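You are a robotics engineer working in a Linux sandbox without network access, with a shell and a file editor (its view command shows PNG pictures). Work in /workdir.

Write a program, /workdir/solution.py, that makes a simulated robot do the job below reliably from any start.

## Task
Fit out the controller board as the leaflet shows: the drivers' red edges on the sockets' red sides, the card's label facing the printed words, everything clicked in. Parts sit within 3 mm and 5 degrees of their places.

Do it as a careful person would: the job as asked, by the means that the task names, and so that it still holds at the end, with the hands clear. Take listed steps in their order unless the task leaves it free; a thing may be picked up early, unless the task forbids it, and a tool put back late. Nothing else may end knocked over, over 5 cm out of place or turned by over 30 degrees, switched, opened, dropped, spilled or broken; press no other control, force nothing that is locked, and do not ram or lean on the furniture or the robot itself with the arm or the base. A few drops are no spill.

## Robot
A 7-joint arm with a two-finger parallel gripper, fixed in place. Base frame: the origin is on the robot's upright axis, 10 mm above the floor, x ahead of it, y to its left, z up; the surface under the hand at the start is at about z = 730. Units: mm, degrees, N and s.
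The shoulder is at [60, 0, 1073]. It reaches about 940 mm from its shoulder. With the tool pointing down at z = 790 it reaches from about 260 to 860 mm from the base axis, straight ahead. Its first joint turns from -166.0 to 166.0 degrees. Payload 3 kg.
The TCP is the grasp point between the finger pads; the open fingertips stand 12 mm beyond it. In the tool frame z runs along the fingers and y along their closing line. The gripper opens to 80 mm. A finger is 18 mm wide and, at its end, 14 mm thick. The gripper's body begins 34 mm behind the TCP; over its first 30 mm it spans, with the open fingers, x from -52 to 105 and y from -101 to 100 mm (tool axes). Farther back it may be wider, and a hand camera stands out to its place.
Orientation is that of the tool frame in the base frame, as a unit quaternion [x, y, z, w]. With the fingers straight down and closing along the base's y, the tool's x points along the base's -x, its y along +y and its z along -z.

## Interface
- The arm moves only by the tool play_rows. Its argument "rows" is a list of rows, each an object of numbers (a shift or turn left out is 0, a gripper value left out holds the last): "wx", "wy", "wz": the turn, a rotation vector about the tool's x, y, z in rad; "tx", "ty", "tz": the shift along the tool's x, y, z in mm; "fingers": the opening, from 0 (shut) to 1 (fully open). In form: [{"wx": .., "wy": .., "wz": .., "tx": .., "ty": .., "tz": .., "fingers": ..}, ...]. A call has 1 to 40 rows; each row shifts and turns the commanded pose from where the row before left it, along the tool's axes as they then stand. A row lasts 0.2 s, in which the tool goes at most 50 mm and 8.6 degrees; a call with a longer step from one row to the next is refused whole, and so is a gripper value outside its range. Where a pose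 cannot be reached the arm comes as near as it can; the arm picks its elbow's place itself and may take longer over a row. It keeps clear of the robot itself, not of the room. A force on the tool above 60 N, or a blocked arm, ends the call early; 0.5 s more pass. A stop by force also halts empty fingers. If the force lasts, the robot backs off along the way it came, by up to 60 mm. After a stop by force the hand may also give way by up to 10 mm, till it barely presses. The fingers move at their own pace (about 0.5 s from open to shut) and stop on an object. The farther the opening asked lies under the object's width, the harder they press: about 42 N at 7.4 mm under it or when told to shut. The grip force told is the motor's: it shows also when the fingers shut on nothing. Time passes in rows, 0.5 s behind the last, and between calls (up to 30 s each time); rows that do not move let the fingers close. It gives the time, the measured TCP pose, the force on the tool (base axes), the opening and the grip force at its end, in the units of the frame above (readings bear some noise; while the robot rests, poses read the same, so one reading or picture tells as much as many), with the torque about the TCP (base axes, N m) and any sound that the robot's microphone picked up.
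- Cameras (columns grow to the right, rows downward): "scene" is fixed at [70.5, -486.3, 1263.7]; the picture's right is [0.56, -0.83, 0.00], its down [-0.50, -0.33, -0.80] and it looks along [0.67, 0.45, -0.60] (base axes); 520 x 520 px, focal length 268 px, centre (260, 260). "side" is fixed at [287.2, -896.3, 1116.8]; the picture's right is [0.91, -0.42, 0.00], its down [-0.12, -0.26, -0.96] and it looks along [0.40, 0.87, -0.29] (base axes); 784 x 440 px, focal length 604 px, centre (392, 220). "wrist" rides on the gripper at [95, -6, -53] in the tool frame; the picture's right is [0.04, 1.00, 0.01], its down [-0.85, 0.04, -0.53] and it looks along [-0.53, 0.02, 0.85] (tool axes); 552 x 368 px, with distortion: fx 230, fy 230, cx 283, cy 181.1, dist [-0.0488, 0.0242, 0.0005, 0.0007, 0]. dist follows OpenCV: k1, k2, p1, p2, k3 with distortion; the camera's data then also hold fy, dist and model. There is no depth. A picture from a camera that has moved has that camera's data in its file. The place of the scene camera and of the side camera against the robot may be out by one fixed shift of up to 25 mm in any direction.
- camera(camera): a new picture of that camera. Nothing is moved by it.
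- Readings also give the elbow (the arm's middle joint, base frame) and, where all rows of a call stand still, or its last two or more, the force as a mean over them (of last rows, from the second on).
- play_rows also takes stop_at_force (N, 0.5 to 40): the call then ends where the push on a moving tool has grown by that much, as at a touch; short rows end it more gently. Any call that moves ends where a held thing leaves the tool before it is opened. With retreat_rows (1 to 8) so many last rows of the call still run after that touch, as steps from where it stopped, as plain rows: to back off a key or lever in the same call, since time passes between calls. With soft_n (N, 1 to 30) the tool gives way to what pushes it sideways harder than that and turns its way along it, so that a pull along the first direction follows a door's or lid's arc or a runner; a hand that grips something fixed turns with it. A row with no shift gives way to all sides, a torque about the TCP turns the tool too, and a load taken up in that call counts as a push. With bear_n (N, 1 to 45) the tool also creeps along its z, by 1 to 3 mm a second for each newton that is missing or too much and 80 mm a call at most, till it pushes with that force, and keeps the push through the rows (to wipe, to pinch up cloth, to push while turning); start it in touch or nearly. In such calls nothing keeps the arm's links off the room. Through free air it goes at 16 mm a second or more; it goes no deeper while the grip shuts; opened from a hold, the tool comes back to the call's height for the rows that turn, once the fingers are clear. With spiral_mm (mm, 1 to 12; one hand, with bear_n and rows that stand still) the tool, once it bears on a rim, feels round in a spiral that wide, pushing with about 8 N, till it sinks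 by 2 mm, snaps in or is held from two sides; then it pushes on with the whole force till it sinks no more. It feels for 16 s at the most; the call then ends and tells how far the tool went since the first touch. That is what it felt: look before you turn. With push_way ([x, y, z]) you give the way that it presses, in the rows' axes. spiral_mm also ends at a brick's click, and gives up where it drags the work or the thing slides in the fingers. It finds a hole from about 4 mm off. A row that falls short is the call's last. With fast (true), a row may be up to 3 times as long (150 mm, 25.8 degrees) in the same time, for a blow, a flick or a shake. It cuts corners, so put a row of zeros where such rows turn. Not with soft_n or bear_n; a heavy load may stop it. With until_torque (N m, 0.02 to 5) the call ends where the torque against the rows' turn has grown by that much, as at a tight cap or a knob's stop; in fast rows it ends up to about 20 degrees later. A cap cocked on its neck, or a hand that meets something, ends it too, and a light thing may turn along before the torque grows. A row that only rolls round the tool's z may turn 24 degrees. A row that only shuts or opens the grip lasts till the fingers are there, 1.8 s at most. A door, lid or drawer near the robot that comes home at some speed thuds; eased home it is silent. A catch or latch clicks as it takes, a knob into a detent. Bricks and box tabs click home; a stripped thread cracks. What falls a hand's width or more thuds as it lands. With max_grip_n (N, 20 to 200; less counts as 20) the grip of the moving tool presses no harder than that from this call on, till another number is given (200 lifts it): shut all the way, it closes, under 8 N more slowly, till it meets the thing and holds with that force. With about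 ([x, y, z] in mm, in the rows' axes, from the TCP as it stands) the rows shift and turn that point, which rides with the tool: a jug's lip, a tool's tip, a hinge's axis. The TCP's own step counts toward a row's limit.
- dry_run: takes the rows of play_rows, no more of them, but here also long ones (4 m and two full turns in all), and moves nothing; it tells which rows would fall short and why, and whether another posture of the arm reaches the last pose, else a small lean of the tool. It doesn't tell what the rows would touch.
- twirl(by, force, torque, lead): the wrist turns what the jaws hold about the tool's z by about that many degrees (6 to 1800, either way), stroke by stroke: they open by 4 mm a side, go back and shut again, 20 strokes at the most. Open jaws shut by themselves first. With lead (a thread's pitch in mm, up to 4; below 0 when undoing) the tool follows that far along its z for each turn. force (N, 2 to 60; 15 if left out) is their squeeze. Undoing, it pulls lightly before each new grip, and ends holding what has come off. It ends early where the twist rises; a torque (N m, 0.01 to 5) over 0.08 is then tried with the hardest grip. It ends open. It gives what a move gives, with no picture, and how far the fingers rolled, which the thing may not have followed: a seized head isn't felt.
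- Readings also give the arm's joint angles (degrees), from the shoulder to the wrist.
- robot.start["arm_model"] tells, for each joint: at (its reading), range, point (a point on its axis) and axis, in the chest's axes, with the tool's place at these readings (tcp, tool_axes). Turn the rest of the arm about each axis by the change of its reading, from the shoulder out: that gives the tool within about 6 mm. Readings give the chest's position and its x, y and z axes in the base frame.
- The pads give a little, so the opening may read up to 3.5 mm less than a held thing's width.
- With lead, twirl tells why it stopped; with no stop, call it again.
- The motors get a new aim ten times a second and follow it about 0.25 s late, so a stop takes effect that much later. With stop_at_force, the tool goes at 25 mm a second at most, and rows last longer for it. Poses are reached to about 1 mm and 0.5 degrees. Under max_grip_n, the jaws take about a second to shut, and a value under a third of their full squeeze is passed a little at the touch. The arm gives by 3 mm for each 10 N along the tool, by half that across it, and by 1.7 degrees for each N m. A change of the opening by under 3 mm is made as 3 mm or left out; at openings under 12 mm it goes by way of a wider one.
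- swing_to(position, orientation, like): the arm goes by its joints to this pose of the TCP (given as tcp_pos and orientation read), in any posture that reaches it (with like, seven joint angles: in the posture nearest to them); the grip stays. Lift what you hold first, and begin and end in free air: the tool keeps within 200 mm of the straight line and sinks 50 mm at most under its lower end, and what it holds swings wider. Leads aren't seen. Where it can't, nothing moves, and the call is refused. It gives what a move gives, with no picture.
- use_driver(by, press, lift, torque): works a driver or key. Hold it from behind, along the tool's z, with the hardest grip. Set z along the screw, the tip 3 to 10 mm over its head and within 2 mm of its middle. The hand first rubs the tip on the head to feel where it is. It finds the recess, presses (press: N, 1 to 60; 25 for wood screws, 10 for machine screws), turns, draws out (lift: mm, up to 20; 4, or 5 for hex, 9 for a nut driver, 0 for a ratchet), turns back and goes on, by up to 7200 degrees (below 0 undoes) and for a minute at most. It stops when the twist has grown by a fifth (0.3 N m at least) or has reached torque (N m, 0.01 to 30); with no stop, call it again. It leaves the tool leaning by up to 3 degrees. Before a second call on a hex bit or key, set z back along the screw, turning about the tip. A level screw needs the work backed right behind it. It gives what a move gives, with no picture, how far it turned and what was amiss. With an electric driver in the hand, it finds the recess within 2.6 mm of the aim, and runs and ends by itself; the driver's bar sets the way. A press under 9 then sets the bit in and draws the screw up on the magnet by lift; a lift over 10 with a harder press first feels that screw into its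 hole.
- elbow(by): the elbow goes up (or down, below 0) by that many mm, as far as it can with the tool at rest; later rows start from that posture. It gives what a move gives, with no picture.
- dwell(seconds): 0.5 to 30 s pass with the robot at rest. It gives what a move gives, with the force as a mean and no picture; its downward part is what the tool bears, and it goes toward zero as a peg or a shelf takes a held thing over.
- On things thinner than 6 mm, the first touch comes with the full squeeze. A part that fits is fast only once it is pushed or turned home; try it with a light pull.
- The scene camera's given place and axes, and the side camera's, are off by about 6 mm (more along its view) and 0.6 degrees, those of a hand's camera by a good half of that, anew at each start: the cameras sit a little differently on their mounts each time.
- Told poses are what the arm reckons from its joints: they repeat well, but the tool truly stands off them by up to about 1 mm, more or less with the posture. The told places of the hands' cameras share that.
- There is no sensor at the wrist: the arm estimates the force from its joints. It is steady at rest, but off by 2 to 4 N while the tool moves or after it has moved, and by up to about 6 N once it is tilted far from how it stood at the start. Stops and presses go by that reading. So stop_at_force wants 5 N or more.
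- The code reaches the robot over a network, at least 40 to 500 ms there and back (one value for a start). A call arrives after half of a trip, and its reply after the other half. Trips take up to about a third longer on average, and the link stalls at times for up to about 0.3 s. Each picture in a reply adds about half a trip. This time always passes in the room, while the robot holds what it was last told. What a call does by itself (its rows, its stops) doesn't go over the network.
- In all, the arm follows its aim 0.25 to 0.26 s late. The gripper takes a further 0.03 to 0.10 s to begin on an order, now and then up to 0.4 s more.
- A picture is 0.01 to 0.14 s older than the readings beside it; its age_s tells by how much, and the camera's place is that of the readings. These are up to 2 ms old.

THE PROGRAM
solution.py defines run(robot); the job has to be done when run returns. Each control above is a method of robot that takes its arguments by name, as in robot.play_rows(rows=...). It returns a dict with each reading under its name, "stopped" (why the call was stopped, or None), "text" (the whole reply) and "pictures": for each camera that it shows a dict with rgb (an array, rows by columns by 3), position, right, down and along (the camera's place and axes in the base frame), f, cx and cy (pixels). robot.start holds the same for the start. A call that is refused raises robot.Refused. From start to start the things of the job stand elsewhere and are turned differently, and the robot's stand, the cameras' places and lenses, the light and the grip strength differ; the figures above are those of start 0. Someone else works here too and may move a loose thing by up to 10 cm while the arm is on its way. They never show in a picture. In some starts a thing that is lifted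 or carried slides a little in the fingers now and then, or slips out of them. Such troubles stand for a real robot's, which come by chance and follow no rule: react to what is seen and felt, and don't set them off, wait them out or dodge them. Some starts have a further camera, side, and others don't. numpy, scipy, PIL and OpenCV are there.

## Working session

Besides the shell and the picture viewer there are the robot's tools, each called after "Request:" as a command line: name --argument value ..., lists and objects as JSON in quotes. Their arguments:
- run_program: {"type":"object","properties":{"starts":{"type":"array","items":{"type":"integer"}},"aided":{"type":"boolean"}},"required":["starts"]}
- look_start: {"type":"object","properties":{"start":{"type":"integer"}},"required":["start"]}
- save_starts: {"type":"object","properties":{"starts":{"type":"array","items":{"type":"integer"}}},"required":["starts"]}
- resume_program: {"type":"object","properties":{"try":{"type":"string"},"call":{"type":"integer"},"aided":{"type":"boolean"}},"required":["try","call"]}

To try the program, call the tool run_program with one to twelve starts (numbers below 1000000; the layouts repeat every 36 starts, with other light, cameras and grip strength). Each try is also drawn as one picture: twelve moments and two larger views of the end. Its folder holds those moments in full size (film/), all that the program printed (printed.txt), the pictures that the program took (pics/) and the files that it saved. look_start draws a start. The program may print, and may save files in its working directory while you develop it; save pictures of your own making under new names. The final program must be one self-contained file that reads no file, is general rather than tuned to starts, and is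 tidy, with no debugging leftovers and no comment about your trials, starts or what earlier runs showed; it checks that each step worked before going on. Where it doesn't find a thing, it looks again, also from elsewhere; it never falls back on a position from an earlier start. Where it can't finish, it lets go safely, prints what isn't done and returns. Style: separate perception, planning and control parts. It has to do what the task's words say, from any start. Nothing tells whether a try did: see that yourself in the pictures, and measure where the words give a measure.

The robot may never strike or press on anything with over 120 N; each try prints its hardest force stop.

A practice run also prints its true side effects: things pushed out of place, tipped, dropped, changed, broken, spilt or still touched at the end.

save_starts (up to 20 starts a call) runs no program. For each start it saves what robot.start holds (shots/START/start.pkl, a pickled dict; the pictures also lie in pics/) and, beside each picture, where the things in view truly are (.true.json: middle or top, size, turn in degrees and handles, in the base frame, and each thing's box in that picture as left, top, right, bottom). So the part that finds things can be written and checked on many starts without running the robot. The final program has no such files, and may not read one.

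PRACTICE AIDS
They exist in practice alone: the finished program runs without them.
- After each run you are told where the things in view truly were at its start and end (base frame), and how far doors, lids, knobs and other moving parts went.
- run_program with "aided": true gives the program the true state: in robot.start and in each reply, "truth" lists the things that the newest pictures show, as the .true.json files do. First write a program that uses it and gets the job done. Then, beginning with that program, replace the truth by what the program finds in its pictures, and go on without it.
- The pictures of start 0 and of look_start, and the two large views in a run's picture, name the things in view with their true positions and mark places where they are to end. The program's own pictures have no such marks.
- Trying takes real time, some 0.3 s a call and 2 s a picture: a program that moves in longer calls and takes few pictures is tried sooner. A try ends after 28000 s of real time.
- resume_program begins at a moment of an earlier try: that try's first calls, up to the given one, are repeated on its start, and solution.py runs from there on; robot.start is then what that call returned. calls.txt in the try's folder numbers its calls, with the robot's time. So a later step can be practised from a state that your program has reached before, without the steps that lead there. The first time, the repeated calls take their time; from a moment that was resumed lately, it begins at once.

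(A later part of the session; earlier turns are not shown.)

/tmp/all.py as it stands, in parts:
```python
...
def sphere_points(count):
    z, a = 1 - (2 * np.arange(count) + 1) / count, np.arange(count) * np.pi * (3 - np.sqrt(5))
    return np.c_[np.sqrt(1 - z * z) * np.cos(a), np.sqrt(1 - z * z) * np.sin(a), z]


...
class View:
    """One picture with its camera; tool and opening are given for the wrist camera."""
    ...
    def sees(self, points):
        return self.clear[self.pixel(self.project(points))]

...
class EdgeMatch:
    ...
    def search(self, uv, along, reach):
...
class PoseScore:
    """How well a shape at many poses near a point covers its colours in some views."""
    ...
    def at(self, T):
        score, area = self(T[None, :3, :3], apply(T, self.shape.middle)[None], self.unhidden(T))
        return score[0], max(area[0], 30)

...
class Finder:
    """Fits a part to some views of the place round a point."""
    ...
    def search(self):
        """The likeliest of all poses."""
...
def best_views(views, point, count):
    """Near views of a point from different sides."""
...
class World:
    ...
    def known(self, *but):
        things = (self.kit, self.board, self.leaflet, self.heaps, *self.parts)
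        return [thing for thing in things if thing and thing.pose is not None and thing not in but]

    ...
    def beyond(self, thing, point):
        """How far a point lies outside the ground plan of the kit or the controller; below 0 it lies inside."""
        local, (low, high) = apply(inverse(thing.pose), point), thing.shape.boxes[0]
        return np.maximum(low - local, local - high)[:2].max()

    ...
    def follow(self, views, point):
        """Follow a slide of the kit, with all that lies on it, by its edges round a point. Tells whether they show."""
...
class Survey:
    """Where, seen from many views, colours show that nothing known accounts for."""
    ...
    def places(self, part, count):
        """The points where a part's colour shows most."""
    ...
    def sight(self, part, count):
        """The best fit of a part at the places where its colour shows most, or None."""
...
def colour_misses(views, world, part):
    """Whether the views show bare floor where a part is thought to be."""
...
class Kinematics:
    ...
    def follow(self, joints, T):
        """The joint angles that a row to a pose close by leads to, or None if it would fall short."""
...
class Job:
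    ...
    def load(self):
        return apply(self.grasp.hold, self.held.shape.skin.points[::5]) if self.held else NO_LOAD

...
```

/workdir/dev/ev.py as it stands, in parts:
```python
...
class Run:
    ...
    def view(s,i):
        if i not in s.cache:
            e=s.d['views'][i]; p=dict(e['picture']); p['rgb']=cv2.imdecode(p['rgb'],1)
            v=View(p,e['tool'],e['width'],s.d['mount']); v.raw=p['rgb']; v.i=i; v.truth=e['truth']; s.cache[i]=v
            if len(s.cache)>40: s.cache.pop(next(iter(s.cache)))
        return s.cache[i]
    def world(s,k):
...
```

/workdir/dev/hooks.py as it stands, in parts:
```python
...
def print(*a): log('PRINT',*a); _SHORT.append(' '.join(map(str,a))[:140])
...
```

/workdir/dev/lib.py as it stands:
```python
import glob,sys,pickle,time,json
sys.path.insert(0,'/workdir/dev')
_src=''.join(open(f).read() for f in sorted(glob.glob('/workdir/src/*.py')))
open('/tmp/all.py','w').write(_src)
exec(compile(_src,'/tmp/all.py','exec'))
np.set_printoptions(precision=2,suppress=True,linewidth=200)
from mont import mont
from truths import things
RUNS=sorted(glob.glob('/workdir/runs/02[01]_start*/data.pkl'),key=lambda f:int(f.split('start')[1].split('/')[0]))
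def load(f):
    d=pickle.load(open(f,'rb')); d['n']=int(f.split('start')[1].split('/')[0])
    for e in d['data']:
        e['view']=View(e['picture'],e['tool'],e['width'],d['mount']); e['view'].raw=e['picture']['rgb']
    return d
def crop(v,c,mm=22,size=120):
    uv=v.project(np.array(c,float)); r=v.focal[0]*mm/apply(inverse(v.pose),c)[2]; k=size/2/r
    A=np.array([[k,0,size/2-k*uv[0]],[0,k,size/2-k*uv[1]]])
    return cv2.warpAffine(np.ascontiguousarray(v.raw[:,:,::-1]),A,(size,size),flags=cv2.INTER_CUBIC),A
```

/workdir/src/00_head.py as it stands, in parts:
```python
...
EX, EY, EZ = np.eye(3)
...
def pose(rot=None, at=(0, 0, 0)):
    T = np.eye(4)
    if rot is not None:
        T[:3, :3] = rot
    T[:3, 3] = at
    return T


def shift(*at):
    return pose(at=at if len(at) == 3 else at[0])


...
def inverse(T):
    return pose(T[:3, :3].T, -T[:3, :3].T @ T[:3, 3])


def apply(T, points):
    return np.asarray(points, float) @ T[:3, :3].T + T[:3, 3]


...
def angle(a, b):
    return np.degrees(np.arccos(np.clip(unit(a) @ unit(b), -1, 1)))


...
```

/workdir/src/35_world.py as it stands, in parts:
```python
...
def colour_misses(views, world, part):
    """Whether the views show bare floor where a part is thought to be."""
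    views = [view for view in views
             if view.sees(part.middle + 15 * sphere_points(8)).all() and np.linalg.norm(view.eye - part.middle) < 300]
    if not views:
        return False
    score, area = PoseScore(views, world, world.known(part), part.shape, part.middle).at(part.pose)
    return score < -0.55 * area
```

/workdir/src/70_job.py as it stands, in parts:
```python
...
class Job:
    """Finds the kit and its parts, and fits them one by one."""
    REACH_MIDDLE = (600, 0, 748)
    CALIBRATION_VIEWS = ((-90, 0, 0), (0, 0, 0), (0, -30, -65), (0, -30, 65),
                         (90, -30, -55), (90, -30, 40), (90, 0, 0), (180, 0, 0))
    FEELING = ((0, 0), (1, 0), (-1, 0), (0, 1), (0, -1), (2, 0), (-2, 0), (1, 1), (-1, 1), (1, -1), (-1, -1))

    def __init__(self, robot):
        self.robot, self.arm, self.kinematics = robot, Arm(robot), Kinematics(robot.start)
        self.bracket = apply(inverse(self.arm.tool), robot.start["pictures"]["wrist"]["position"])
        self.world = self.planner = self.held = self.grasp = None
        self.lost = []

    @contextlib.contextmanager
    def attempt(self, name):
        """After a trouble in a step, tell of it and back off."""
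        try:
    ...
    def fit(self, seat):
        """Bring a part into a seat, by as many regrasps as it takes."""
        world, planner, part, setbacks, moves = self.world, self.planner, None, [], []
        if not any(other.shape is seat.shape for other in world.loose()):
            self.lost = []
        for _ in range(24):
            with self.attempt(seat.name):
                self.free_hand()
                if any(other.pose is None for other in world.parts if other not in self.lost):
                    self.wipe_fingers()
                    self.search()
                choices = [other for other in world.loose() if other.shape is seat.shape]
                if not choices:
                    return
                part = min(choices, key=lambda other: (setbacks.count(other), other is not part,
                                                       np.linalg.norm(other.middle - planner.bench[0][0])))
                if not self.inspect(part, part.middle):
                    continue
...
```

```bash
cd /workdir && cat > dev/dup.py <<'E'
from ev import *
import re
from PIL import Image
r=Run('040_start496'); w=r.world(44)
v0=r.view(10); p0=r.d['views'][10]['picture']
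def campose(p): return pose(np.array([p['right'],p['down'],p['along']]).T,p['position'])
bracket=inverse(v0.tool)@campose(p0)
d='/workdir/runs/038_start496'
cams=[int(l.split()[0]) for l in open(d+'/calls.txt') if 'camera' in l]
pics=sorted([int(re.findall(r'(\d+)_wrist',f)[0]) for f in glob.glob(d+'/pics/*_wrist.png')])[1:]
m=dict(zip(cams,pics))
def V(c,width=80):
    p=json.load(open(f'{d}/pics/{m[c]:03d}_wrist.json')); p['rgb']=np.array(Image.open(f'{d}/pics/{m[c]:03d}_wrist.png').convert('RGB'))
    T=campose(p)@inverse(bracket); T[:3,:3]=Rotation.from_matrix(T[:3,:3]).as_matrix()
    v=View(p,T,width,r.d['mount']); v.raw=p['rgb']; v.i=c; return v
views=[V(c) for c in (389,391,393,395,397,399)]
loc=lambda p:apply(inverse(w.kit.pose),p).round(1)
print(w.follow(best_views(views,w.board.middle,2),w.board.middle))
loose=[p for p in w.loose() if p.kind=='driver']
lost=min(loose,key=lambda p:loc(p.middle)[1]); far=max(loose,key=lambda p:loc(p.middle)[1]); lost.pose=None
def rate(vs,p):
    s,a=PoseScore(vs,w,w.known(p),p.shape,p.middle).at(p.pose); return round(s/a,2)
if __name__=='__main__':
    print('far entry',loc(far.middle),'misses',colour_misses(views,w,far),rate(best_views(views,far.middle,3),far))
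    S=Survey(views,w,{'blue'})
    for pt in S.places(lost,5):
        s=Finder(best_views(views,pt,4),w,lost,pt).search(); print(loc(pt),'->',loc(apply(s.pose,lost.shape.middle)),'tilt %.0f m %.2f c %.2f'%(angle(s.pose[:3,2],EZ),s.merit,s.colour))
    s=S.sight(lost,5); lost.pose=s.pose; print('taken',loc(lost.middle),s.merit,'apart',np.linalg.norm(lost.middle-far.middle))
    close=[V(401),V(403)]; print('stale, close views',rate(close,far),'new',rate(close,lost))
E
cd dev && ./py dup.py
```

```text
True
far entry [-227.8  154.3    2.7] misses False -0.5
[  -4. -132.    6.] -> [  -5.6 -134.6    2.5] tilt 0 m 1.58 c 0.38
[-308.  200.    0.] -> [-301.9  203.9   -1.7] tilt 104 m 1.39 c 0.33
[ -28. -132.   24.] -> [  -9.7 -130.2    5. ] tilt 71 m 0.75 c 0.15
[-300.  156.   36.] -> [-295.1  162.8   33.4] tilt 158 m -0.09 c -0.16
[  24. -108.   36.] -> [ 36.2 -89.8  -5.1] tilt 172 m -0.27 c -0.08
taken [  -5.6 -134.6    2.5] 1.57597277145487 apart 364.5037102584611
stale, close views -0.51 new 0.09
```

```bash
cd /workdir/dev && nproc && cat > thr.py <<'E'
from ev import *
from multiprocessing import Pool
def rate(views,w,part,T):
    m=apply(T,part.shape.middle)
    vs=[v for v in views if v.sees(m+15*sphere_points(8)).all() and np.linalg.norm(v.eye-m)<300]
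    if not vs: return np.nan
    s,a=PoseScore(vs,w,w.known(part),part.shape,m).at(T); return s/a
def one(name):
    r=Run(name); out=[]
    k=next(i for i,e in enumerate(r.events) if e['what']=='plan')
    w=r.world(k)
    ids=[i for i,v in enumerate(r.d['views']) if v['width']>75 and i>=7 and apply(inverse(w.kit.pose),v['picture']['position'])[2]>225][:6]
    views=[r.view(i) for i in ids]; rng=np.random.default_rng(0)
    for p in w.loose():
        a=rate(views,w,p,p.pose); b=np.nan
        for _ in range(30):
            T=shift(*rng.uniform(-90,90,2),0)@p.pose; m=apply(T,p.shape.middle)
            if all(np.linalg.norm(o.middle-m)>o.shape.radius+p.shape.radius+5 for o in w.loose()) and w.beyond(w.board,m)>20: b=rate(views,w,p,T); break
        out.append((name,p.kind,a,b))
    return out
names=[f.split('/')[-2] for f in sorted(glob.glob('/workdir/runs/03[57]_start*/data.pkl')+glob.glob('/workdir/runs/040*/data.pkl'))]
with Pool(3) as P: rows=sum(P.map(one,names),[])
for kind in ('driver','fuse','card','plug','fan'):
    a=np.array([r[2] for r in rows if r[1]==kind]); b=np.array([r[3] for r in rows if r[1]==kind])
    print(kind,len(a),'unseen',np.isnan(a).sum(),'present',np.nanpercentile(a,[0,2,10,50]),'absent',np.nanpercentile(b,[10,50,90,98,100]) if (~np.isnan(b)).any() else '')
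E
time ./py thr.py
```

```text
2
driver 125 unseen 0 present [0.22 0.24 0.32 0.39] absent [-0.69 -0.57 -0.44  0.    0.  ]
fuse 50 unseen 0 present [-0.2  -0.19 -0.1   0.75] absent [-0.95 -0.79 -0.43  0.    0.  ]
card 25 unseen 0 present [-0.31 -0.19  0.07  0.32] absent [-0.93 -0.82 -0.55 -0.32 -0.32]
plug 50 unseen 0 present [0.27 0.32 0.59 0.78] absent [-0.98 -0.85 -0.73 -0.27  0.  ]
fan 25 unseen 0 present [0.48 0.54 0.67 0.74] absent 
real	0m12.029s
user	0m21.877s
sys	0m1.292s
```

```bash
cd /workdir/dev && cat > thr2.py <<'E'
exec(open('thr.py').read().split('def one')[0])
def one(name):
    r=Run(name); out=[]; seen=set()
    k0=next(i for i,e in enumerate(r.events) if e['what']=='plan')
    for k,e in enumerate(r.events):
        if k<k0-1 or e['what']!='search' or tuple(sorted(e['views'])) in seen or k+1>=len(r.events) or r.events[k+1]['what']!='plan': continue
        seen.add(tuple(sorted(e['views'])))
        e,w,part,views=r.ev(k); part.pose=e['pose']
        truth=[t for v in views for t in v.truth or []]
        for p in w.loose(part):
            a=rate(views,w,p,p.pose)
            if np.isnan(a): continue
            L=[np.linalg.norm(p.middle-t['centre']) for t in truth if {'fan':'bracket'}.get(p.kind,p.kind) in t['name']]
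            out.append((name,p.kind,a,min(L,default=999),k))
    return out
names=[f.split('/')[-2] for f in sorted(glob.glob('/workdir/runs/03[57]_start*/data.pkl')+glob.glob('/workdir/runs/040*/data.pkl'))]
with Pool(2) as P: rows=sum(P.map(one,names),[])
for kind in ('driver','fuse','card','plug','fan'):
    a=np.array([r[2] for r in rows if r[1]==kind and r[3]<5]); b=np.array([r[2] for r in rows if r[1]==kind and r[3]>15])
    print(kind,len(a),'present',np.sort(a)[:8],np.median(a),'| absent',len(b),np.sort(b)[:14])
E
time ./py thr2.py
```

```text
driver 176 present [-0.07 -0.06  0.01  0.02  0.05  0.06  0.08  0.08] 0.4023490455018424 | absent 0 []
fuse 160 present [-0.12 -0.02  0.16  0.21  0.25  0.35  0.44  0.46] 0.7481247673260059 | absent 0 []
card 96 present [-0.1  -0.05 -0.04  0.13  0.18  0.2   0.24  0.26] 0.6315256396306217 | absent 1 [-0.7]
plug 306 present [-0.    0.39  0.39  0.4   0.41  0.41  0.42  0.46] 0.828445983315777 | absent 3 [-0.64 -0.42 -0.35]
fan 99 present [0.33 0.34 0.41 0.41 0.42 0.44 0.45 0.45] 0.5989980575316337 | absent 0 []
real	0m19.685s
user	0m36.544s
sys	0m0.547s
```

```bash
cd /workdir && python3 - <<'E'
def sub(f,a,b):
    s=open(f).read(); assert s.count(a)==1,(f,a); open(f,'w').write(s.replace(a,b))
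sub('src/35_world.py','return score < -0.55 * area','return score < -0.3 * area')
sub('src/70_job.py','''                if any(other.pose is None for other in world.parts if other not in self.lost):
''','''                missing = any(other.pose is None for other in world.parts if other not in self.lost)
                if missing or len(planner.failed) == self.GRASPS_BEFORE_NEW_SEARCH:
''')
sub('src/70_job.py','''(1, -1), (-1, -1))

''','''(1, -1), (-1, -1))
    GRASPS_BEFORE_NEW_SEARCH = 3

''')
E
cat src/*.py > solution.py; cp solution.py dev/final_v2.py.txt; diff dev/final_v1.py.txt solution.py; python3 -c "import solution"; awk 'length>120' solution.py | wc -l
```

```text
1152c1152
<     return score < -0.55 * area
---
>     return score < -0.3 * area
1827a1828
>     GRASPS_BEFORE_NEW_SEARCH = 3
2174c2175,2176
<                 if any(other.pose is None for other in world.parts if other not in self.lost):
---
>                 missing = any(other.pose is None for other in world.parts if other not in self.lost)
>                 if missing or len(planner.failed) == self.GRASPS_BEFORE_NEW_SEARCH:
0
```

Request:
run_program --starts '[1001,1038,1077,1115,1157,1196,1235,1273,1312,1351,1390,1429]'

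```text
start 1001: the program ran to its end; ended at 1849 s after 1288 calls; force stops 0; side effects: none; picture: runs/041_start1001/film.png
truly, at the start (base frame, mm): stepper driver middle [492.0, -214.0, 750.0], turned -28.0 degrees; stepper driver middle [529.0, -165.0, 750.0], turned 82.0 degrees; stepper driver middle [519.0, -74.0, 750.0], turned -6.0 degrees; stepper driver middle [728.0, -201.0, 745.0], turned -76.0 degrees; stepper driver middle [648.0, -448.0, 750.0], turned -56.0 degrees; red fuse middle [548.0, -214.0, 745.0], turned 62.0 degrees; yellow fuse middle [533.0, -481.0, 745.0], turned 23.0 degrees; memory card middle [512.0, -573.0, 759.0], turned 90.0 degrees; two-way terminal plug middle [570.0, -464.0, 749.0], turned -176.0 degrees; four-way terminal plug middle [637.0, -601.0, 749.0], turned -51.0 degrees; fan bracket middle [649.0, -132.0, 760.0], turned 71.0 degrees
truly, at the end (base frame, mm): stepper driver middle [579.0, -293.0, 766.0], turned -94.0 degrees; stepper driver middle [578.0, -317.0, 766.0], turned -94.0 degrees; stepper driver middle [574.0, -364.0, 766.0], turned -95.0 degrees; stepper driver middle [572.0, -387.0, 766.0], turned -94.0 degrees; stepper driver middle [576.0, -340.0, 766.0], turned -95.0 degrees; red fuse middle [530.0, -270.0, 764.0], turned 86.0 degrees; yellow fuse middle [527.0, -302.0, 764.0], turned -94.0 degrees; memory card middle [525.0, -337.0, 768.0], turned -94.0 degrees; two-way terminal plug middle [523.0, -368.0, 764.0], turned -94.0 degrees; four-way terminal plug middle [520.0, -402.0, 764.0], turned -95.0 degrees; fan bracket middle [576.0, -340.0, 789.0], turned 86.0 degrees; controller board middle [552.0, -339.0, 766.0], turned -94.0 degrees; controller kit board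 middle [576.0, -340.0, 743.0], turned -94.0 degrees; controller leaflet middle [791.0, -530.0, 867.0], turned -94.0 degrees
driver 2: the part slipped out; trying again.
the card: the part slipped out; trying again.
the card: the part did not go into its holder; trying again.
the two-way plug: the part slipped out; trying again.
All parts are clicked in.

start 1038: the program ran to its end; ended at 1629 s after 877 calls; force stops 0; side effects: none; picture: runs/041_start1038/film.png
truly, at the start (base frame, mm): stepper driver middle [522.0, 414.0, 753.0], turned -121.0 degrees; stepper driver middle [472.0, 359.0, 756.0], turned -136.0 degrees; stepper driver middle [615.0, 506.0, 744.0], turned 6.0 degrees; stepper driver middle [796.0, 283.0, 753.0], turned -33.0 degrees; stepper driver middle [613.0, 340.0, 753.0], turned -71.0 degrees; red fuse middle [898.0, 114.0, 748.0], turned 132.0 degrees; yellow fuse middle [590.0, 316.0, 748.0], turned -29.0 degrees; memory card middle [805.0, 20.0, 762.0], turned 148.0 degrees; two-way terminal plug middle [782.0, 252.0, 752.0], turned -63.0 degrees; four-way terminal plug middle [873.0, 59.0, 752.0], turned 78.0 degrees; fan bracket middle [607.0, 419.0, 763.0], turned 134.0 degrees; yellow towel middle [397.0, 636.0, 762.0], its own corners [[350.0, 729.0, 746.0], [333.0, 601.0, 738.0], [462.0, 530.0, 740.0], [400.0, 704.0, 753.0]], 20% lying open
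truly, at the end (base frame, mm): stepper driver middle [717.0, 224.0, 769.0], turned -47.0 degrees; stepper driver middle [685.0, 258.0, 769.0], turned -47.0 degrees; stepper driver middle [733.0, 208.0, 769.0], turned -47.0 degrees; stepper driver middle [701.0, 241.0, 769.0], turned -47.0 degrees; stepper driver middle [669.0, 275.0, 769.0], turned -47.0 degrees; red fuse middle [620.0, 254.0, 767.0], turned 133.0 degrees; yellow fuse middle [641.0, 232.0, 767.0], turned 133.0 degrees; memory card middle [665.0, 207.0, 771.0], turned -47.0 degrees; two-way terminal plug middle [686.0, 184.0, 767.0], turned -47.0 degrees; four-way terminal plug middle [709.0, 161.0, 767.0], turned -46.0 degrees; fan bracket middle [701.0, 241.0, 791.0], turned -47.0 degrees; controller board middle [685.0, 225.0, 769.0], turned -47.0 degrees; controller kit board middle [701.0, 241.0, 747.0], turned -47.0 degrees; controller leaflet middle [1004.0, 295.0, 870.0], turned -51.0 degrees
truly, parts that move: brown spares box right front ear turns from 90 (shut) to 0 (open) degrees: -0 at the start, -0 to -0 on the way, -0 at the end
All parts are clicked in.

start 1077: the program ran to its end; ended at 1663 s after 996 calls; force stops 0; side effects: none; picture: runs/041_start1077/film.png
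truly, at the start (base frame, mm): stepper driver middle [481.0, -184.0, 754.0], turned 59.0 degrees; stepper driver middle [554.0, 28.0, 754.0], turned 149.0 degrees; stepper driver middle [464.0, -93.0, 753.0], turned -145.0 degrees; stepper driver middle [737.0, -87.0, 750.0], turned -23.0 degrees; stepper driver middle [722.0, -247.0, 750.0], turned 6.0 degrees; red fuse middle [487.0, -510.0, 746.0], turned -80.0 degrees; yellow fuse middle [634.0, -513.0, 754.0], turned -86.0 degrees; memory card middle [524.0, -524.0, 767.0], turned 87.0 degrees; two-way terminal plug middle [700.0, -483.0, 758.0], turned -158.0 degrees; four-way terminal plug middle [522.0, -393.0, 758.0], turned 55.0 degrees; fan bracket middle [659.0, -59.0, 768.0], turned -85.0 degrees; controller board middle [575.0, -266.0, 774.0], turned -87.0 degrees; controller kit board middle [597.0, -264.0, 753.0], turned -87.0 degrees
truly, at the end (base frame, mm): stepper driver middle [481.0, -184.0, 754.0], turned 59.0 degrees; stepper driver middle [601.0, -287.0, 774.0], turned -87.0 degrees; stepper driver middle [597.0, -220.0, 774.0], turned -87.0 degrees; stepper driver middle [599.0, -265.0, 774.0], turned -87.0 degrees; stepper driver middle [598.0, -242.0, 774.0], turned -87.0 degrees; red fuse middle [547.0, -204.0, 772.0], turned -87.0 degrees; yellow fuse middle [549.0, -234.0, 772.0], turned 93.0 degrees; memory card middle [551.0, -268.0, 776.0], turned -87.0 degrees; two-way terminal plug middle [552.0, -298.0, 772.0], turned 93.0 degrees; four-way terminal plug middle [554.0, -329.0, 772.0], turned 93.0 degrees; fan bracket middle [599.0, -265.0, 796.0], turned -87.0 degrees; controller board middle [577.0, -266.0, 774.0], turned -87.0 degrees; controller kit board middle [599.0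, -265.0, 753.0], turned -87.0 degrees; controller leaflet middle [883.0, -390.0, 876.0], turned -81.0 degrees
Not done: driver 5

start 1115: the program ran to its end; ended at 1431 s after 835 calls; force stops 2, the hardest at 60 N; side effects: none; picture: runs/041_start1115/film.png
truly, at the start (base frame, mm): stepper driver middle [560.0, -130.0, 758.0], turned -106.0 degrees; stepper driver middle [509.0, -69.0, 758.0], turned -6.0 degrees; stepper driver middle [618.0, -19.0, 758.0], turned -37.0 degrees; stepper driver middle [711.0, -140.0, 754.0], turned -166.0 degrees; stepper driver middle [531.0, -438.0, 758.0], turned -152.0 degrees; red fuse middle [639.0, -514.0, 754.0], turned 92.0 degrees; yellow fuse middle [529.0, -508.0, 754.0], turned 168.0 degrees; memory card middle [496.0, -525.0, 767.0], turned 89.0 degrees; two-way terminal plug middle [709.0, -189.0, 750.0], turned 44.0 degrees; four-way terminal plug middle [586.0, -515.0, 758.0], turned 35.0 degrees; fan bracket middle [650.0, -104.0, 768.0], turned -96.0 degrees
truly, at the end (base frame, mm): stepper driver middle [580.0, -261.0, 774.0], turned -96.0 degrees; stepper driver middle [578.0, -283.0, 774.0], turned -96.0 degrees; stepper driver middle [573.0, -327.0, 774.0], turned -96.0 degrees; stepper driver middle [575.0, -305.0, 774.0], turned -96.0 degrees; stepper driver middle [582.0, -239.0, 774.0], turned -96.0 degrees; red fuse middle [537.0, -215.0, 772.0], turned 84.0 degrees; yellow fuse middle [533.0, -245.0, 772.0], turned 84.0 degrees; memory card middle [530.0, -278.0, 775.0], turned -96.0 degrees; two-way terminal plug middle [527.0, -307.0, 772.0], turned -96.0 degrees; four-way terminal plug middle [523.0, -338.0, 772.0], turned -96.0 degrees; fan bracket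 middle [578.0, -283.0, 795.0], turned 84.0 degrees; controller board middle [556.0, -281.0, 774.0], turned -96.0 degrees; controller kit board middle [577.0, -283.0, 752.0], turned -96.0 degrees; controller leaflet middle [826.0, -400.0, 876.0], turned -100.0 degrees
All parts are clicked in.

start 1157: the program ran to its end; ended at 2234 s after 1421 calls; force stops 23, the hardest at 269 N; side effects: none; picture: runs/041_start1157/film.png
truly, at the start (base frame, mm): stepper driver middle [567.0, -54.0, 744.0], turned 41.0 degrees; stepper driver middle [459.0, -279.0, 744.0], turned -163.0 degrees; stepper driver middle [562.0, -169.0, 748.0], turned 164.0 degrees; stepper driver middle [699.0, -344.0, 742.0], turned 18.0 degrees; stepper driver middle [652.0, -387.0, 748.0], turned 52.0 degrees; red fuse middle [459.0, -606.0, 736.0], turned 119.0 degrees; yellow fuse middle [457.0, -233.0, 736.0], turned -94.0 degrees; memory card middle [531.0, -580.0, 757.0], turned 81.0 degrees; two-way terminal plug middle [713.0, -491.0, 744.0], turned 132.0 degrees; four-way terminal plug middle [491.0, -526.0, 748.0], turned 98.0 degrees; fan bracket middle [640.0, -158.0, 758.0], turned 112.0 degrees; controller board middle [566.0, -356.0, 764.0], turned -92.0 degrees; controller kit board middle [588.0, -357.0, 742.0], turned -92.0 degrees
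truly, at the end (base frame, mm): stepper driver middle [363.0, -437.0, 755.0], turned -92.0 degrees; stepper driver middle [366.0, -348.0, 755.0], turned -92.0 degrees; stepper driver middle [365.0, -392.0, 755.0], turned -91.0 degrees; stepper driver middle [364.0, -414.0, 755.0], turned -91.0 degrees; stepper driver middle [365.0, -370.0, 755.0], turned -91.0 degrees; red fuse middle [318.0, -328.0, 753.0], turned -92.0 degrees; yellow fuse middle [317.0, -358.0, 753.0], turned 88.0 degrees; memory card middle [317.0, -391.0, 757.0], turned -91.0 degrees; two-way terminal plug middle [316.0, -421.0, 753.0], turned -92.0 degrees; four-way terminal plug middle [315.0, -452.0, 754.0], turned -91.0 degrees; fan bracket middle [365.0, -392.0, 777.0], turned 89.0 degrees; controller board middle [342.0, -392.0, 755.0], turned -92.0 degrees; controller kit board middle [602.0, -368.0, 742.0], turned -92.0 degrees; controller leaflet middle [851.0, -412.0, 866.0], turned -90.0 degrees
op); the commanded pose is now the measured one; trying again.
the fan: stopped in row 1: the force on the tool passed its limit at 89 N (the readings are from after the stop); the commanded pose is now the measured one; trying again.
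the fan: stopped in row 7: the force on the tool passed its limit at 162 N (the readings are from after the stop); the commanded pose is now the measured one; trying again.
the fan: stopped in row 1: the force on the tool passed its limit at 189 N (the readings are from after the stop); the commanded pose is now the measured one; trying again.
the fan: stopped in row 7: the force on the tool passed its limit at 173 N (the readings are from after the stop); the commanded pose is now the measured one; trying again.
the fan: stopped in row 1: the force on the tool passed its limit at 81 N (the readings are from after the stop); the commanded pose is now the measured one; trying again.
the fan: stopped in row 7: the force on the tool passed its limit at 192 N (the readings are from after the stop); the commanded pose is now the measured one; trying again.
the fan: stopped in row 7: the force on the tool passed its limit at 196 N (the readings are from after the stop); the commanded pose is now the measured one; trying again.
the fan: stopped in row 7: the force on the tool passed its limit at 184 N (the readings are from after the stop); the commanded pose is now the measured one; trying again.
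the fan: stopped in row 7: the force on the tool passed its limit at 198 N (the readings are from after the stop); the commanded pose is now the measured one; trying again.
the fan: stopped in row 1: the force on the tool passed its limit at 74 N (the readings are from after the stop); the commanded pose is now the measured one; trying again.
the fan: stopped in row 7: the force on the tool passed its limit at 134 N (the readings are from after the stop); the commanded pose is now the measured one; trying again.
the fan: stopped in row 7: the force on the tool passed its limit at 183 N (the readings are from after the stop); the commanded pose is now the measured one; trying again.
the fan: stopped in row 7: the force on the tool passed its limit at 192 N (the readings are from after the stop); the commanded pose is now the measured one; trying again.
the fan: stopped in row 1: the force on the tool passed its limit at 114 N (the readings are from after the stop); the commanded pose is now the measured one; trying again.
Not done: the fan

start 1196: the program ran to its end; ended at 1300 s after 841 calls; force stops 0; side effects: none; picture: runs/041_start1196/film.png
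truly, at the start (base frame, mm): stepper driver middle [464.0, -86.0, 750.0], turned 150.0 degrees; stepper driver middle [511.0, -9.0, 755.0], turned -172.0 degrees; stepper driver middle [606.0, 46.0, 755.0], turned -156.0 degrees; stepper driver middle [752.0, -80.0, 750.0], turned 86.0 degrees; stepper driver middle [709.0, -150.0, 748.0], turned -30.0 degrees; red fuse middle [628.0, -460.0, 750.0], turned -103.0 degrees; yellow fuse middle [512.0, -465.0, 750.0], turned 84.0 degrees; memory card middle [483.0, -489.0, 763.0], turned 80.0 degrees; two-way terminal plug middle [642.0, -286.0, 754.0], turned 121.0 degrees; four-way terminal plug middle [451.0, -356.0, 745.0], turned -95.0 degrees; fan bracket middle [654.0, -48.0, 764.0], turned -95.0 degrees; controller board middle [556.0, -230.0, 770.0], turned -95.0 degrees; controller kit board middle [579.0, -232.0, 748.0], turned -95.0 degrees
truly, at the end (base frame, mm): stepper driver middle [587.0, -188.0, 770.0], turned -95.0 degrees; stepper driver middle [585.0, -211.0, 770.0], turned -96.0 degrees; stepper driver middle [579.0, -279.0, 770.0], turned -95.0 degrees; stepper driver middle [581.0, -256.0, 770.0], turned -95.0 degrees; stepper driver middle [583.0, -234.0, 770.0], turned -95.0 degrees; red fuse middle [540.0, -164.0, 768.0], turned 85.0 degrees; yellow fuse middle [537.0, -194.0, 768.0], turned 85.0 degrees; memory card middle [534.0, -229.0, 772.0], turned -96.0 degrees; two-way terminal plug middle [531.0, -259.0, 768.0], turned -95.0 degrees; four-way terminal plug middle [528.0, -292.0, 768.0], turned 84.0 degrees; fan bracket middle [583.0, -234.0, 793.0], turned 85.0 degrees; controller board middle [560.0, -231.0, 770.0], turned -95.0 degrees; controller kit board middle [583.0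, -234.0, 748.0], turned -95.0 degrees; controller leaflet middle [823.0, -421.0, 872.0], turned -89.0 degrees
All parts are clicked in.

start 1235: the program ran to its end; ended at 1488 s after 1005 calls; force stops 0; side effects: none; picture: runs/041_start1235/film.png
truly, at the start (base frame, mm): stepper driver middle [506.0, -22.0, 749.0], turned -105.0 degrees; stepper driver middle [555.0, 69.0, 744.0], turned -82.0 degrees; stepper driver middle [507.0, -365.0, 741.0], turned -38.0 degrees; stepper driver middle [760.0, 7.0, 741.0], turned 65.0 degrees; stepper driver middle [718.0, -91.0, 745.0], turned -121.0 degrees; red fuse middle [678.0, -465.0, 745.0], turned 177.0 degrees; yellow fuse middle [572.0, -386.0, 745.0], turned -85.0 degrees; memory card middle [552.0, -473.0, 757.0], turned 112.0 degrees; two-way terminal plug middle [693.0, -254.0, 749.0], turned -102.0 degrees; four-way terminal plug middle [592.0, -357.0, 749.0], turned -9.0 degrees; fan bracket middle [654.0, 1.0, 758.0], turned 112.0 degrees; yellow towel middle [632.0, 279.0, 759.0], its own corners [[654.0, 381.0, 742.0], [560.0, 293.0, 735.0], [616.0, 156.0, 737.0], [677.0, 331.0, 750.0]], 20% lying open
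truly, at the end (base frame, mm): stepper driver middle [619.0, -198.0, 765.0], turned -85.0 degrees; stepper driver middle [623.0, -242.0, 765.0], turned -85.0 degrees; stepper driver middle [617.0, -175.0, 765.0], turned -85.0 degrees; stepper driver middle [625.0, -264.0, 765.0], turned -85.0 degrees; stepper driver middle [621.0, -220.0, 765.0], turned -85.0 degrees; red fuse middle [567.0, -161.0, 763.0], turned -85.0 degrees; yellow fuse middle [570.0, -191.0, 763.0], turned 95.0 degrees; memory card middle [572.0, -224.0, 766.0], turned -85.0 degrees; two-way terminal plug middle [575.0, -254.0, 763.0], turned -85.0 degrees; four-way terminal plug middle [578.0, -285.0, 763.0], turned -85.0 degrees; fan bracket middle [621.0, -220.0, 786.0], turned 95.0 degrees; controller board middle [598.0, -222.0, 764.0], turned -85.0 degrees; controller kit board middle [620.0, -220.0, 743.0], turned -85.0 degrees; controller leaflet middle [898.0, -312.0, 867.0], turned -81.0 degrees
driver 2: the part slipped out; trying again.
the red fuse: the part slipped out; trying again.
the red fuse: the part slipped out; trying again.
All parts are clicked in.

start 1273: the program ran to its end; ended at 1290 s after 841 calls; force stops 0; side effects: none; picture: runs/041_start1273/film.png
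truly, at the start (base frame, mm): stepper driver middle [548.0, 63.0, 757.0], turned 7.0 degrees; stepper driver middle [536.0, 171.0, 749.0], turned -12.0 degrees; stepper driver middle [520.0, 8.0, 757.0], turned -173.0 degrees; stepper driver middle [691.0, -34.0, 754.0], turned 153.0 degrees; stepper driver middle [684.0, -175.0, 754.0], turned 83.0 degrees; red fuse middle [550.0, -290.0, 749.0], turned 173.0 degrees; yellow fuse middle [732.0, -356.0, 749.0], turned -13.0 degrees; memory card middle [572.0, -396.0, 762.0], turned 86.0 degrees; two-way terminal plug middle [638.0, -313.0, 754.0], turned 159.0 degrees; four-way terminal plug middle [710.0, -417.0, 749.0], turned 2.0 degrees; fan bracket middle [650.0, 75.0, 763.0], turned -83.0 degrees; controller board middle [593.0, -123.0, 769.0], turned -83.0 degrees; controller kit board middle [615.0, -120.0, 747.0], turned -83.0 degrees
truly, at the end (base frame, mm): stepper driver middle [623.0, -142.0, 769.0], turned -83.0 degrees; stepper driver middle [625.0, -165.0, 769.0], turned -83.0 degrees; stepper driver middle [617.0, -97.0, 769.0], turned -83.0 degrees; stepper driver middle [620.0, -120.0, 769.0], turned -83.0 degrees; stepper driver middle [614.0, -75.0, 769.0], turned -83.0 degrees; red fuse middle [563.0, -62.0, 767.0], turned 97.0 degrees; yellow fuse middle [567.0, -92.0, 767.0], turned 97.0 degrees; memory card middle [571.0, -126.0, 771.0], turned -82.0 degrees; two-way terminal plug middle [575.0, -156.0, 767.0], turned -83.0 degrees; four-way terminal plug middle [579.0, -188.0, 767.0], turned 97.0 degrees; fan bracket middle [620.0, -120.0, 792.0], turned -83.0 degrees; controller board middle [597.0, -123.0, 769.0], turned -83.0 degrees; controller kit board middle [619.0, -120.0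, 747.0], turned -83.0 degrees; controller leaflet middle [905.0, -212.0, 871.0], turned -74.0 degrees
All parts are clicked in.

start 1312: the program ran to its end; ended at 1539 s after 893 calls; force stops 0; side effects: none; picture: runs/041_start1312/film.png
truly, at the start (base frame, mm): stepper driver middle [591.0, -26.0, 754.0], turned -91.0 degrees; stepper driver middle [500.0, -65.0, 745.0], turned -48.0 degrees; stepper driver middle [593.0, 76.0, 745.0], turned 65.0 degrees; stepper driver middle [731.0, -62.0, 750.0], turned -172.0 degrees; stepper driver middle [641.0, -127.0, 754.0], turned -1.0 degrees; red fuse middle [590.0, -560.0, 741.0], turned 97.0 degrees; yellow fuse middle [664.0, -519.0, 749.0], turned -91.0 degrees; memory card middle [515.0, -504.0, 763.0], turned 93.0 degrees; two-way terminal plug middle [697.0, -256.0, 753.0], turned 36.0 degrees; four-way terminal plug middle [683.0, -478.0, 753.0], turned 166.0 degrees; fan bracket middle [684.0, -58.0, 763.0], turned 80.0 degrees; controller board middle [591.0, -258.0, 770.0], turned -92.0 degrees; yellow towel middle [688.0, 232.0, 764.0], its own corners [[723.0, 331.0, 747.0], [619.0, 255.0, 740.0], [658.0, 112.0, 741.0], [740.0, 278.0, 754.0]], 20% lying open; controller kit board middle [614.0, -259.0, 748.0], turned -92.0 degrees
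truly, at the end (base frame, mm): stepper driver middle [615.0, -260.0, 770.0], turned -92.0 degrees; stepper driver middle [616.0, -215.0, 770.0], turned -92.0 degrees; stepper driver middle [613.0, -306.0, 770.0], turned -94.0 degrees; stepper driver middle [614.0, -283.0, 770.0], turned -92.0 degrees; stepper driver middle [615.0, -238.0, 770.0], turned -92.0 degrees; red fuse middle [568.0, -194.0, 768.0], turned 88.0 degrees; yellow fuse middle [566.0, -225.0, 768.0], turned 88.0 degrees; memory card middle [565.0, -259.0, 772.0], turned -92.0 degrees; two-way terminal plug middle [564.0, -289.0, 768.0], turned -91.0 degrees; four-way terminal plug middle [563.0, -321.0, 768.0], turned -92.0 degrees; fan bracket middle [615.0, -260.0, 792.0], turned -92.0 degrees; controller board middle [592.0, -260.0, 770.0], turned -92.0 degrees; controller kit board middle [615.0, -260.0, 748.0], turned -92.0 degrees; controller leaflet middle [874.0, -404.0, 871.0], turned -105.0 degrees
All parts are clicked in.

start 1351: the program ran to its end; ended at 1421 s after 928 calls; force stops 0; side effects: none; picture: runs/041_start1351/film.png
truly, at the start (base frame, mm): stepper driver middle [599.0, 21.0, 760.0], turned 91.0 degrees; stepper driver middle [551.0, 26.0, 760.0], turned -144.0 degrees; stepper driver middle [580.0, 157.0, 756.0], turned 179.0 degrees; stepper driver middle [760.0, -11.0, 756.0], turned 2.0 degrees; stepper driver middle [626.0, -16.0, 760.0], turned 146.0 degrees; red fuse middle [585.0, -321.0, 755.0], turned -123.0 degrees; yellow fuse middle [541.0, -55.0, 753.0], turned 98.0 degrees; memory card middle [624.0, -382.0, 768.0], turned 86.0 degrees; two-way terminal plug middle [766.0, -278.0, 759.0], turned 4.0 degrees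; four-way terminal plug middle [749.0, -379.0, 759.0], turned -14.0 degrees; fan bracket middle [705.0, 47.0, 769.0], turned 59.0 degrees; controller board middle [636.0, -147.0, 776.0], turned -87.0 degrees; controller kit board middle [659.0, -146.0, 754.0], turned -87.0 degrees
truly, at the end (base frame, mm): stepper driver middle [662.0, -146.0, 776.0], turned -87.0 degrees; stepper driver middle [661.0, -123.0, 776.0], turned -87.0 degrees; stepper driver middle [664.0, -192.0, 776.0], turned -88.0 degrees; stepper driver middle [663.0, -169.0, 776.0], turned -87.0 degrees; stepper driver middle [659.0, -101.0, 776.0], turned -87.0 degrees; red fuse middle [609.0, -84.0, 774.0], turned 93.0 degrees; yellow fuse middle [611.0, -115.0, 774.0], turned 93.0 degrees; memory card middle [613.0, -149.0, 778.0], turned -87.0 degrees; two-way terminal plug middle [614.0, -179.0, 774.0], turned -87.0 degrees; four-way terminal plug middle [616.0, -211.0, 774.0], turned 93.0 degrees; fan bracket middle [662.0, -146.0, 798.0], turned 93.0 degrees; controller board middle [639.0, -147.0, 776.0], turned -87.0 degrees; controller kit board middle [661.0, -146.0, 754.0], turned -87.0 degrees; controller leaflet middle [951.0, -219.0, 877.0], turned -86.0 degrees
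driver 2: the held thing left the tool; the commanded pose is now the measured one; trying again.
the four-way plug: the part slipped out; trying again.
All parts are clicked in.

start 1390: the program ran to its end; ended at 1525 s after 1044 calls; force stops 0; side effects: none; picture: runs/041_start1390/film.png
truly, at the start (base frame, mm): stepper driver middle [635.0, 58.0, 747.0], turned 30.0 degrees; stepper driver middle [515.0, 45.0, 747.0], turned 121.0 degrees; stepper driver middle [588.0, 82.0, 747.0], turned 149.0 degrees; stepper driver middle [739.0, -60.0, 742.0], turned 151.0 degrees; stepper driver middle [688.0, -132.0, 747.0], turned 16.0 degrees; red fuse middle [565.0, -306.0, 742.0], turned -79.0 degrees; yellow fuse middle [678.0, -434.0, 742.0], turned 52.0 degrees; memory card middle [541.0, -445.0, 755.0], turned 81.0 degrees; two-way terminal plug middle [679.0, -263.0, 746.0], turned 111.0 degrees; four-way terminal plug middle [577.0, -360.0, 746.0], turned 33.0 degrees; fan bracket middle [688.0, 33.0, 756.0], turned 72.0 degrees; controller board middle [594.0, -181.0, 763.0], turned -90.0 degrees; controller kit board middle [618.0, -181.0, 740.0], turned -90.0 degrees
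truly, at the end (base frame, mm): stepper driver middle [622.0, -230.0, 763.0], turned -90.0 degrees; stepper driver middle [622.0, -158.0, 763.0], turned -90.0 degrees; stepper driver middle [622.0, -206.0, 763.0], turned -90.0 degrees; stepper driver middle [622.0, -182.0, 763.0], turned -89.0 degrees; stepper driver middle [621.0, -134.0, 763.0], turned -90.0 degrees; red fuse middle [569.0, -115.0, 761.0], turned 90.0 degrees; yellow fuse middle [570.0, -147.0, 761.0], turned 90.0 degrees; memory card middle [570.0, -183.0, 765.0], turned -90.0 degrees; two-way terminal plug middle [570.0, -214.0, 761.0], turned -90.0 degrees; four-way terminal plug middle [570.0, -248.0, 761.0], turned -90.0 degrees; fan bracket middle [622.0, -182.0, 786.0], turned 90.0 degrees; controller board middle [598.0, -182.0, 763.0], turned -90.0 degrees; controller kit board middle [622.0, -182.0, 740.0], turned -90.0 degrees; controller leaflet middle [879.0, -349.0, 863.0], turned -92.0 degrees
the red fuse: the part did not go into its holder; trying again.
the card: the part slipped out; trying again.
All parts are clicked in.

start 1429: the program ran to its end; ended at 1612 s after 835 calls; force stops 0; side effects: none; picture: runs/041_start1429/film.png
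truly, at the start (base frame, mm): stepper driver middle [353.0, 404.0, 754.0], turned 88.0 degrees; stepper driver middle [407.0, 533.0, 763.0], turned 154.0 degrees; stepper driver middle [658.0, 183.0, 763.0], turned -171.0 degrees; stepper driver middle [607.0, 562.0, 759.0], turned -5.0 degrees; stepper driver middle [638.0, 431.0, 763.0], turned -10.0 degrees; red fuse middle [782.0, 175.0, 758.0], turned -14.0 degrees; yellow fuse middle [821.0, 190.0, 758.0], turned -59.0 degrees; memory card middle [759.0, 124.0, 772.0], turned 152.0 degrees; two-way terminal plug middle [709.0, 342.0, 763.0], turned -75.0 degrees; four-way terminal plug middle [816.0, 237.0, 763.0], turned 33.0 degrees; fan bracket middle [484.0, 524.0, 773.0], turned -58.0 degrees
truly, at the end (base frame, mm): stepper driver middle [589.0, 370.0, 779.0], turned -41.0 degrees; stepper driver middle [625.0, 339.0, 779.0], turned -41.0 degrees; stepper driver middle [572.0, 385.0, 779.0], turned -41.0 degrees; stepper driver middle [642.0, 324.0, 779.0], turned -41.0 degrees; stepper driver middle [607.0, 354.0, 779.0], turned -41.0 degrees; red fuse middle [524.0, 360.0, 777.0], turned 139.0 degrees; yellow fuse middle [548.0, 339.0, 777.0], turned 139.0 degrees; memory card middle [574.0, 316.0, 781.0], turned -41.0 degrees; two-way terminal plug middle [597.0, 296.0, 777.0], turned -41.0 degrees; four-way terminal plug middle [623.0, 274.0, 777.0], turned -41.0 degrees; fan bracket middle [607.0, 354.0, 802.0], turned 139.0 degrees; controller board middle [592.0, 337.0, 779.0], turned -41.0 degrees; controller kit board middle [606.0, 354.0, 757.0], turned -41.0 degrees; controller leaflet middle [872.0, 471.0, 880.0], turned -42.0 degrees
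All parts are clicked in.
```

```bash
cd /workdir && cut -c1-110 runs/041_start1157/printed.txt | head -14; awk '$4=="camera"{printf "%s:%d ",$1,$2}' runs/041_start1157/calls.txt | tr ' ' '\n' | tail -130 | head -90 | tr '\n' ' '
```

```text
the fan: the controller board is not where it was; trying again.
the fan: stopped in row 14: the force on the tool passed its limit at 269 N (the readings are from after the s
the fan: stopped in row 7: the force on the tool passed its limit at 129 N (the readings are from after the st
the fan: stopped in row 1: the force on the tool passed its limit at 75 N (the readings are from after the sto
the fan: stopped in row 7: the force on the tool passed its limit at 209 N (the readings are from after the st
the fan: stopped in row 7: the force on the tool passed its limit at 170 N (the readings are from after the st
the fan: stopped in row 7: the force on the tool passed its limit at 222 N (the readings are from after the st
the fan: stopped in row 7: the force on the tool passed its limit at 166 N (the readings are from after the st
the fan: stopped in row 7: the force on the tool passed its limit at 219 N (the readings are from after the st
the fan: stopped in row 1: the force on the tool passed its limit at 89 N (the readings are from after the sto
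the fan: stopped in row 7: the force on the tool passed its limit at 162 N (the readings are from after the st
the fan: stopped in row 1: the force on the tool passed its limit at 189 N (the readings are from after the st
the fan: stopped in row 7: the force on the tool passed its limit at 173 N (the readings are from after the st
the fan: stopped in row 1: the force on the tool passed its limit at 81 N (the readings are from after the sto
493:815 510:839 512:842 527:864 529:866 548:896 550:899 552:905 555:908 568:932 570:935 597:977 599:979 601:983 603:986 605:989 607:992 618:1011 625:1022 627:1025 629:1030 631:1032 643:1052 645:1055 679:1096 681:1099 683:1104 685:1107 695:1127 697:1130 716:1157 718:1160 742:1198 745:1201 748:1207 750:1210 763:1227 773:1243 775:1246 787:1267 789:1270 829:1318 831:1320 833:1325 835:1328 843:1344 845:1346 865:1376 867:1378 893:1420 895:1422 904:1439 913:1456 916:1460 937:1493 939:1495 954:1519 956:1522 958:1525 960:1528 969:1543 971:1545 990:1575 992:1578 1015:1618 1017:1620 1030:1638 1048:1665 1051:1668 1061:1683 1068:1698 1070:1701 1080:1718 1088:1732 1091:1735 1106:1761 1108:1764 1125:1789 1127:1792 1129:1796 1131:1798 1141:1813 1150:1826 1152:1828 1163:1845 1171:1859 1173:1862 1182:1877 1184:1880 1203:1907 
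```

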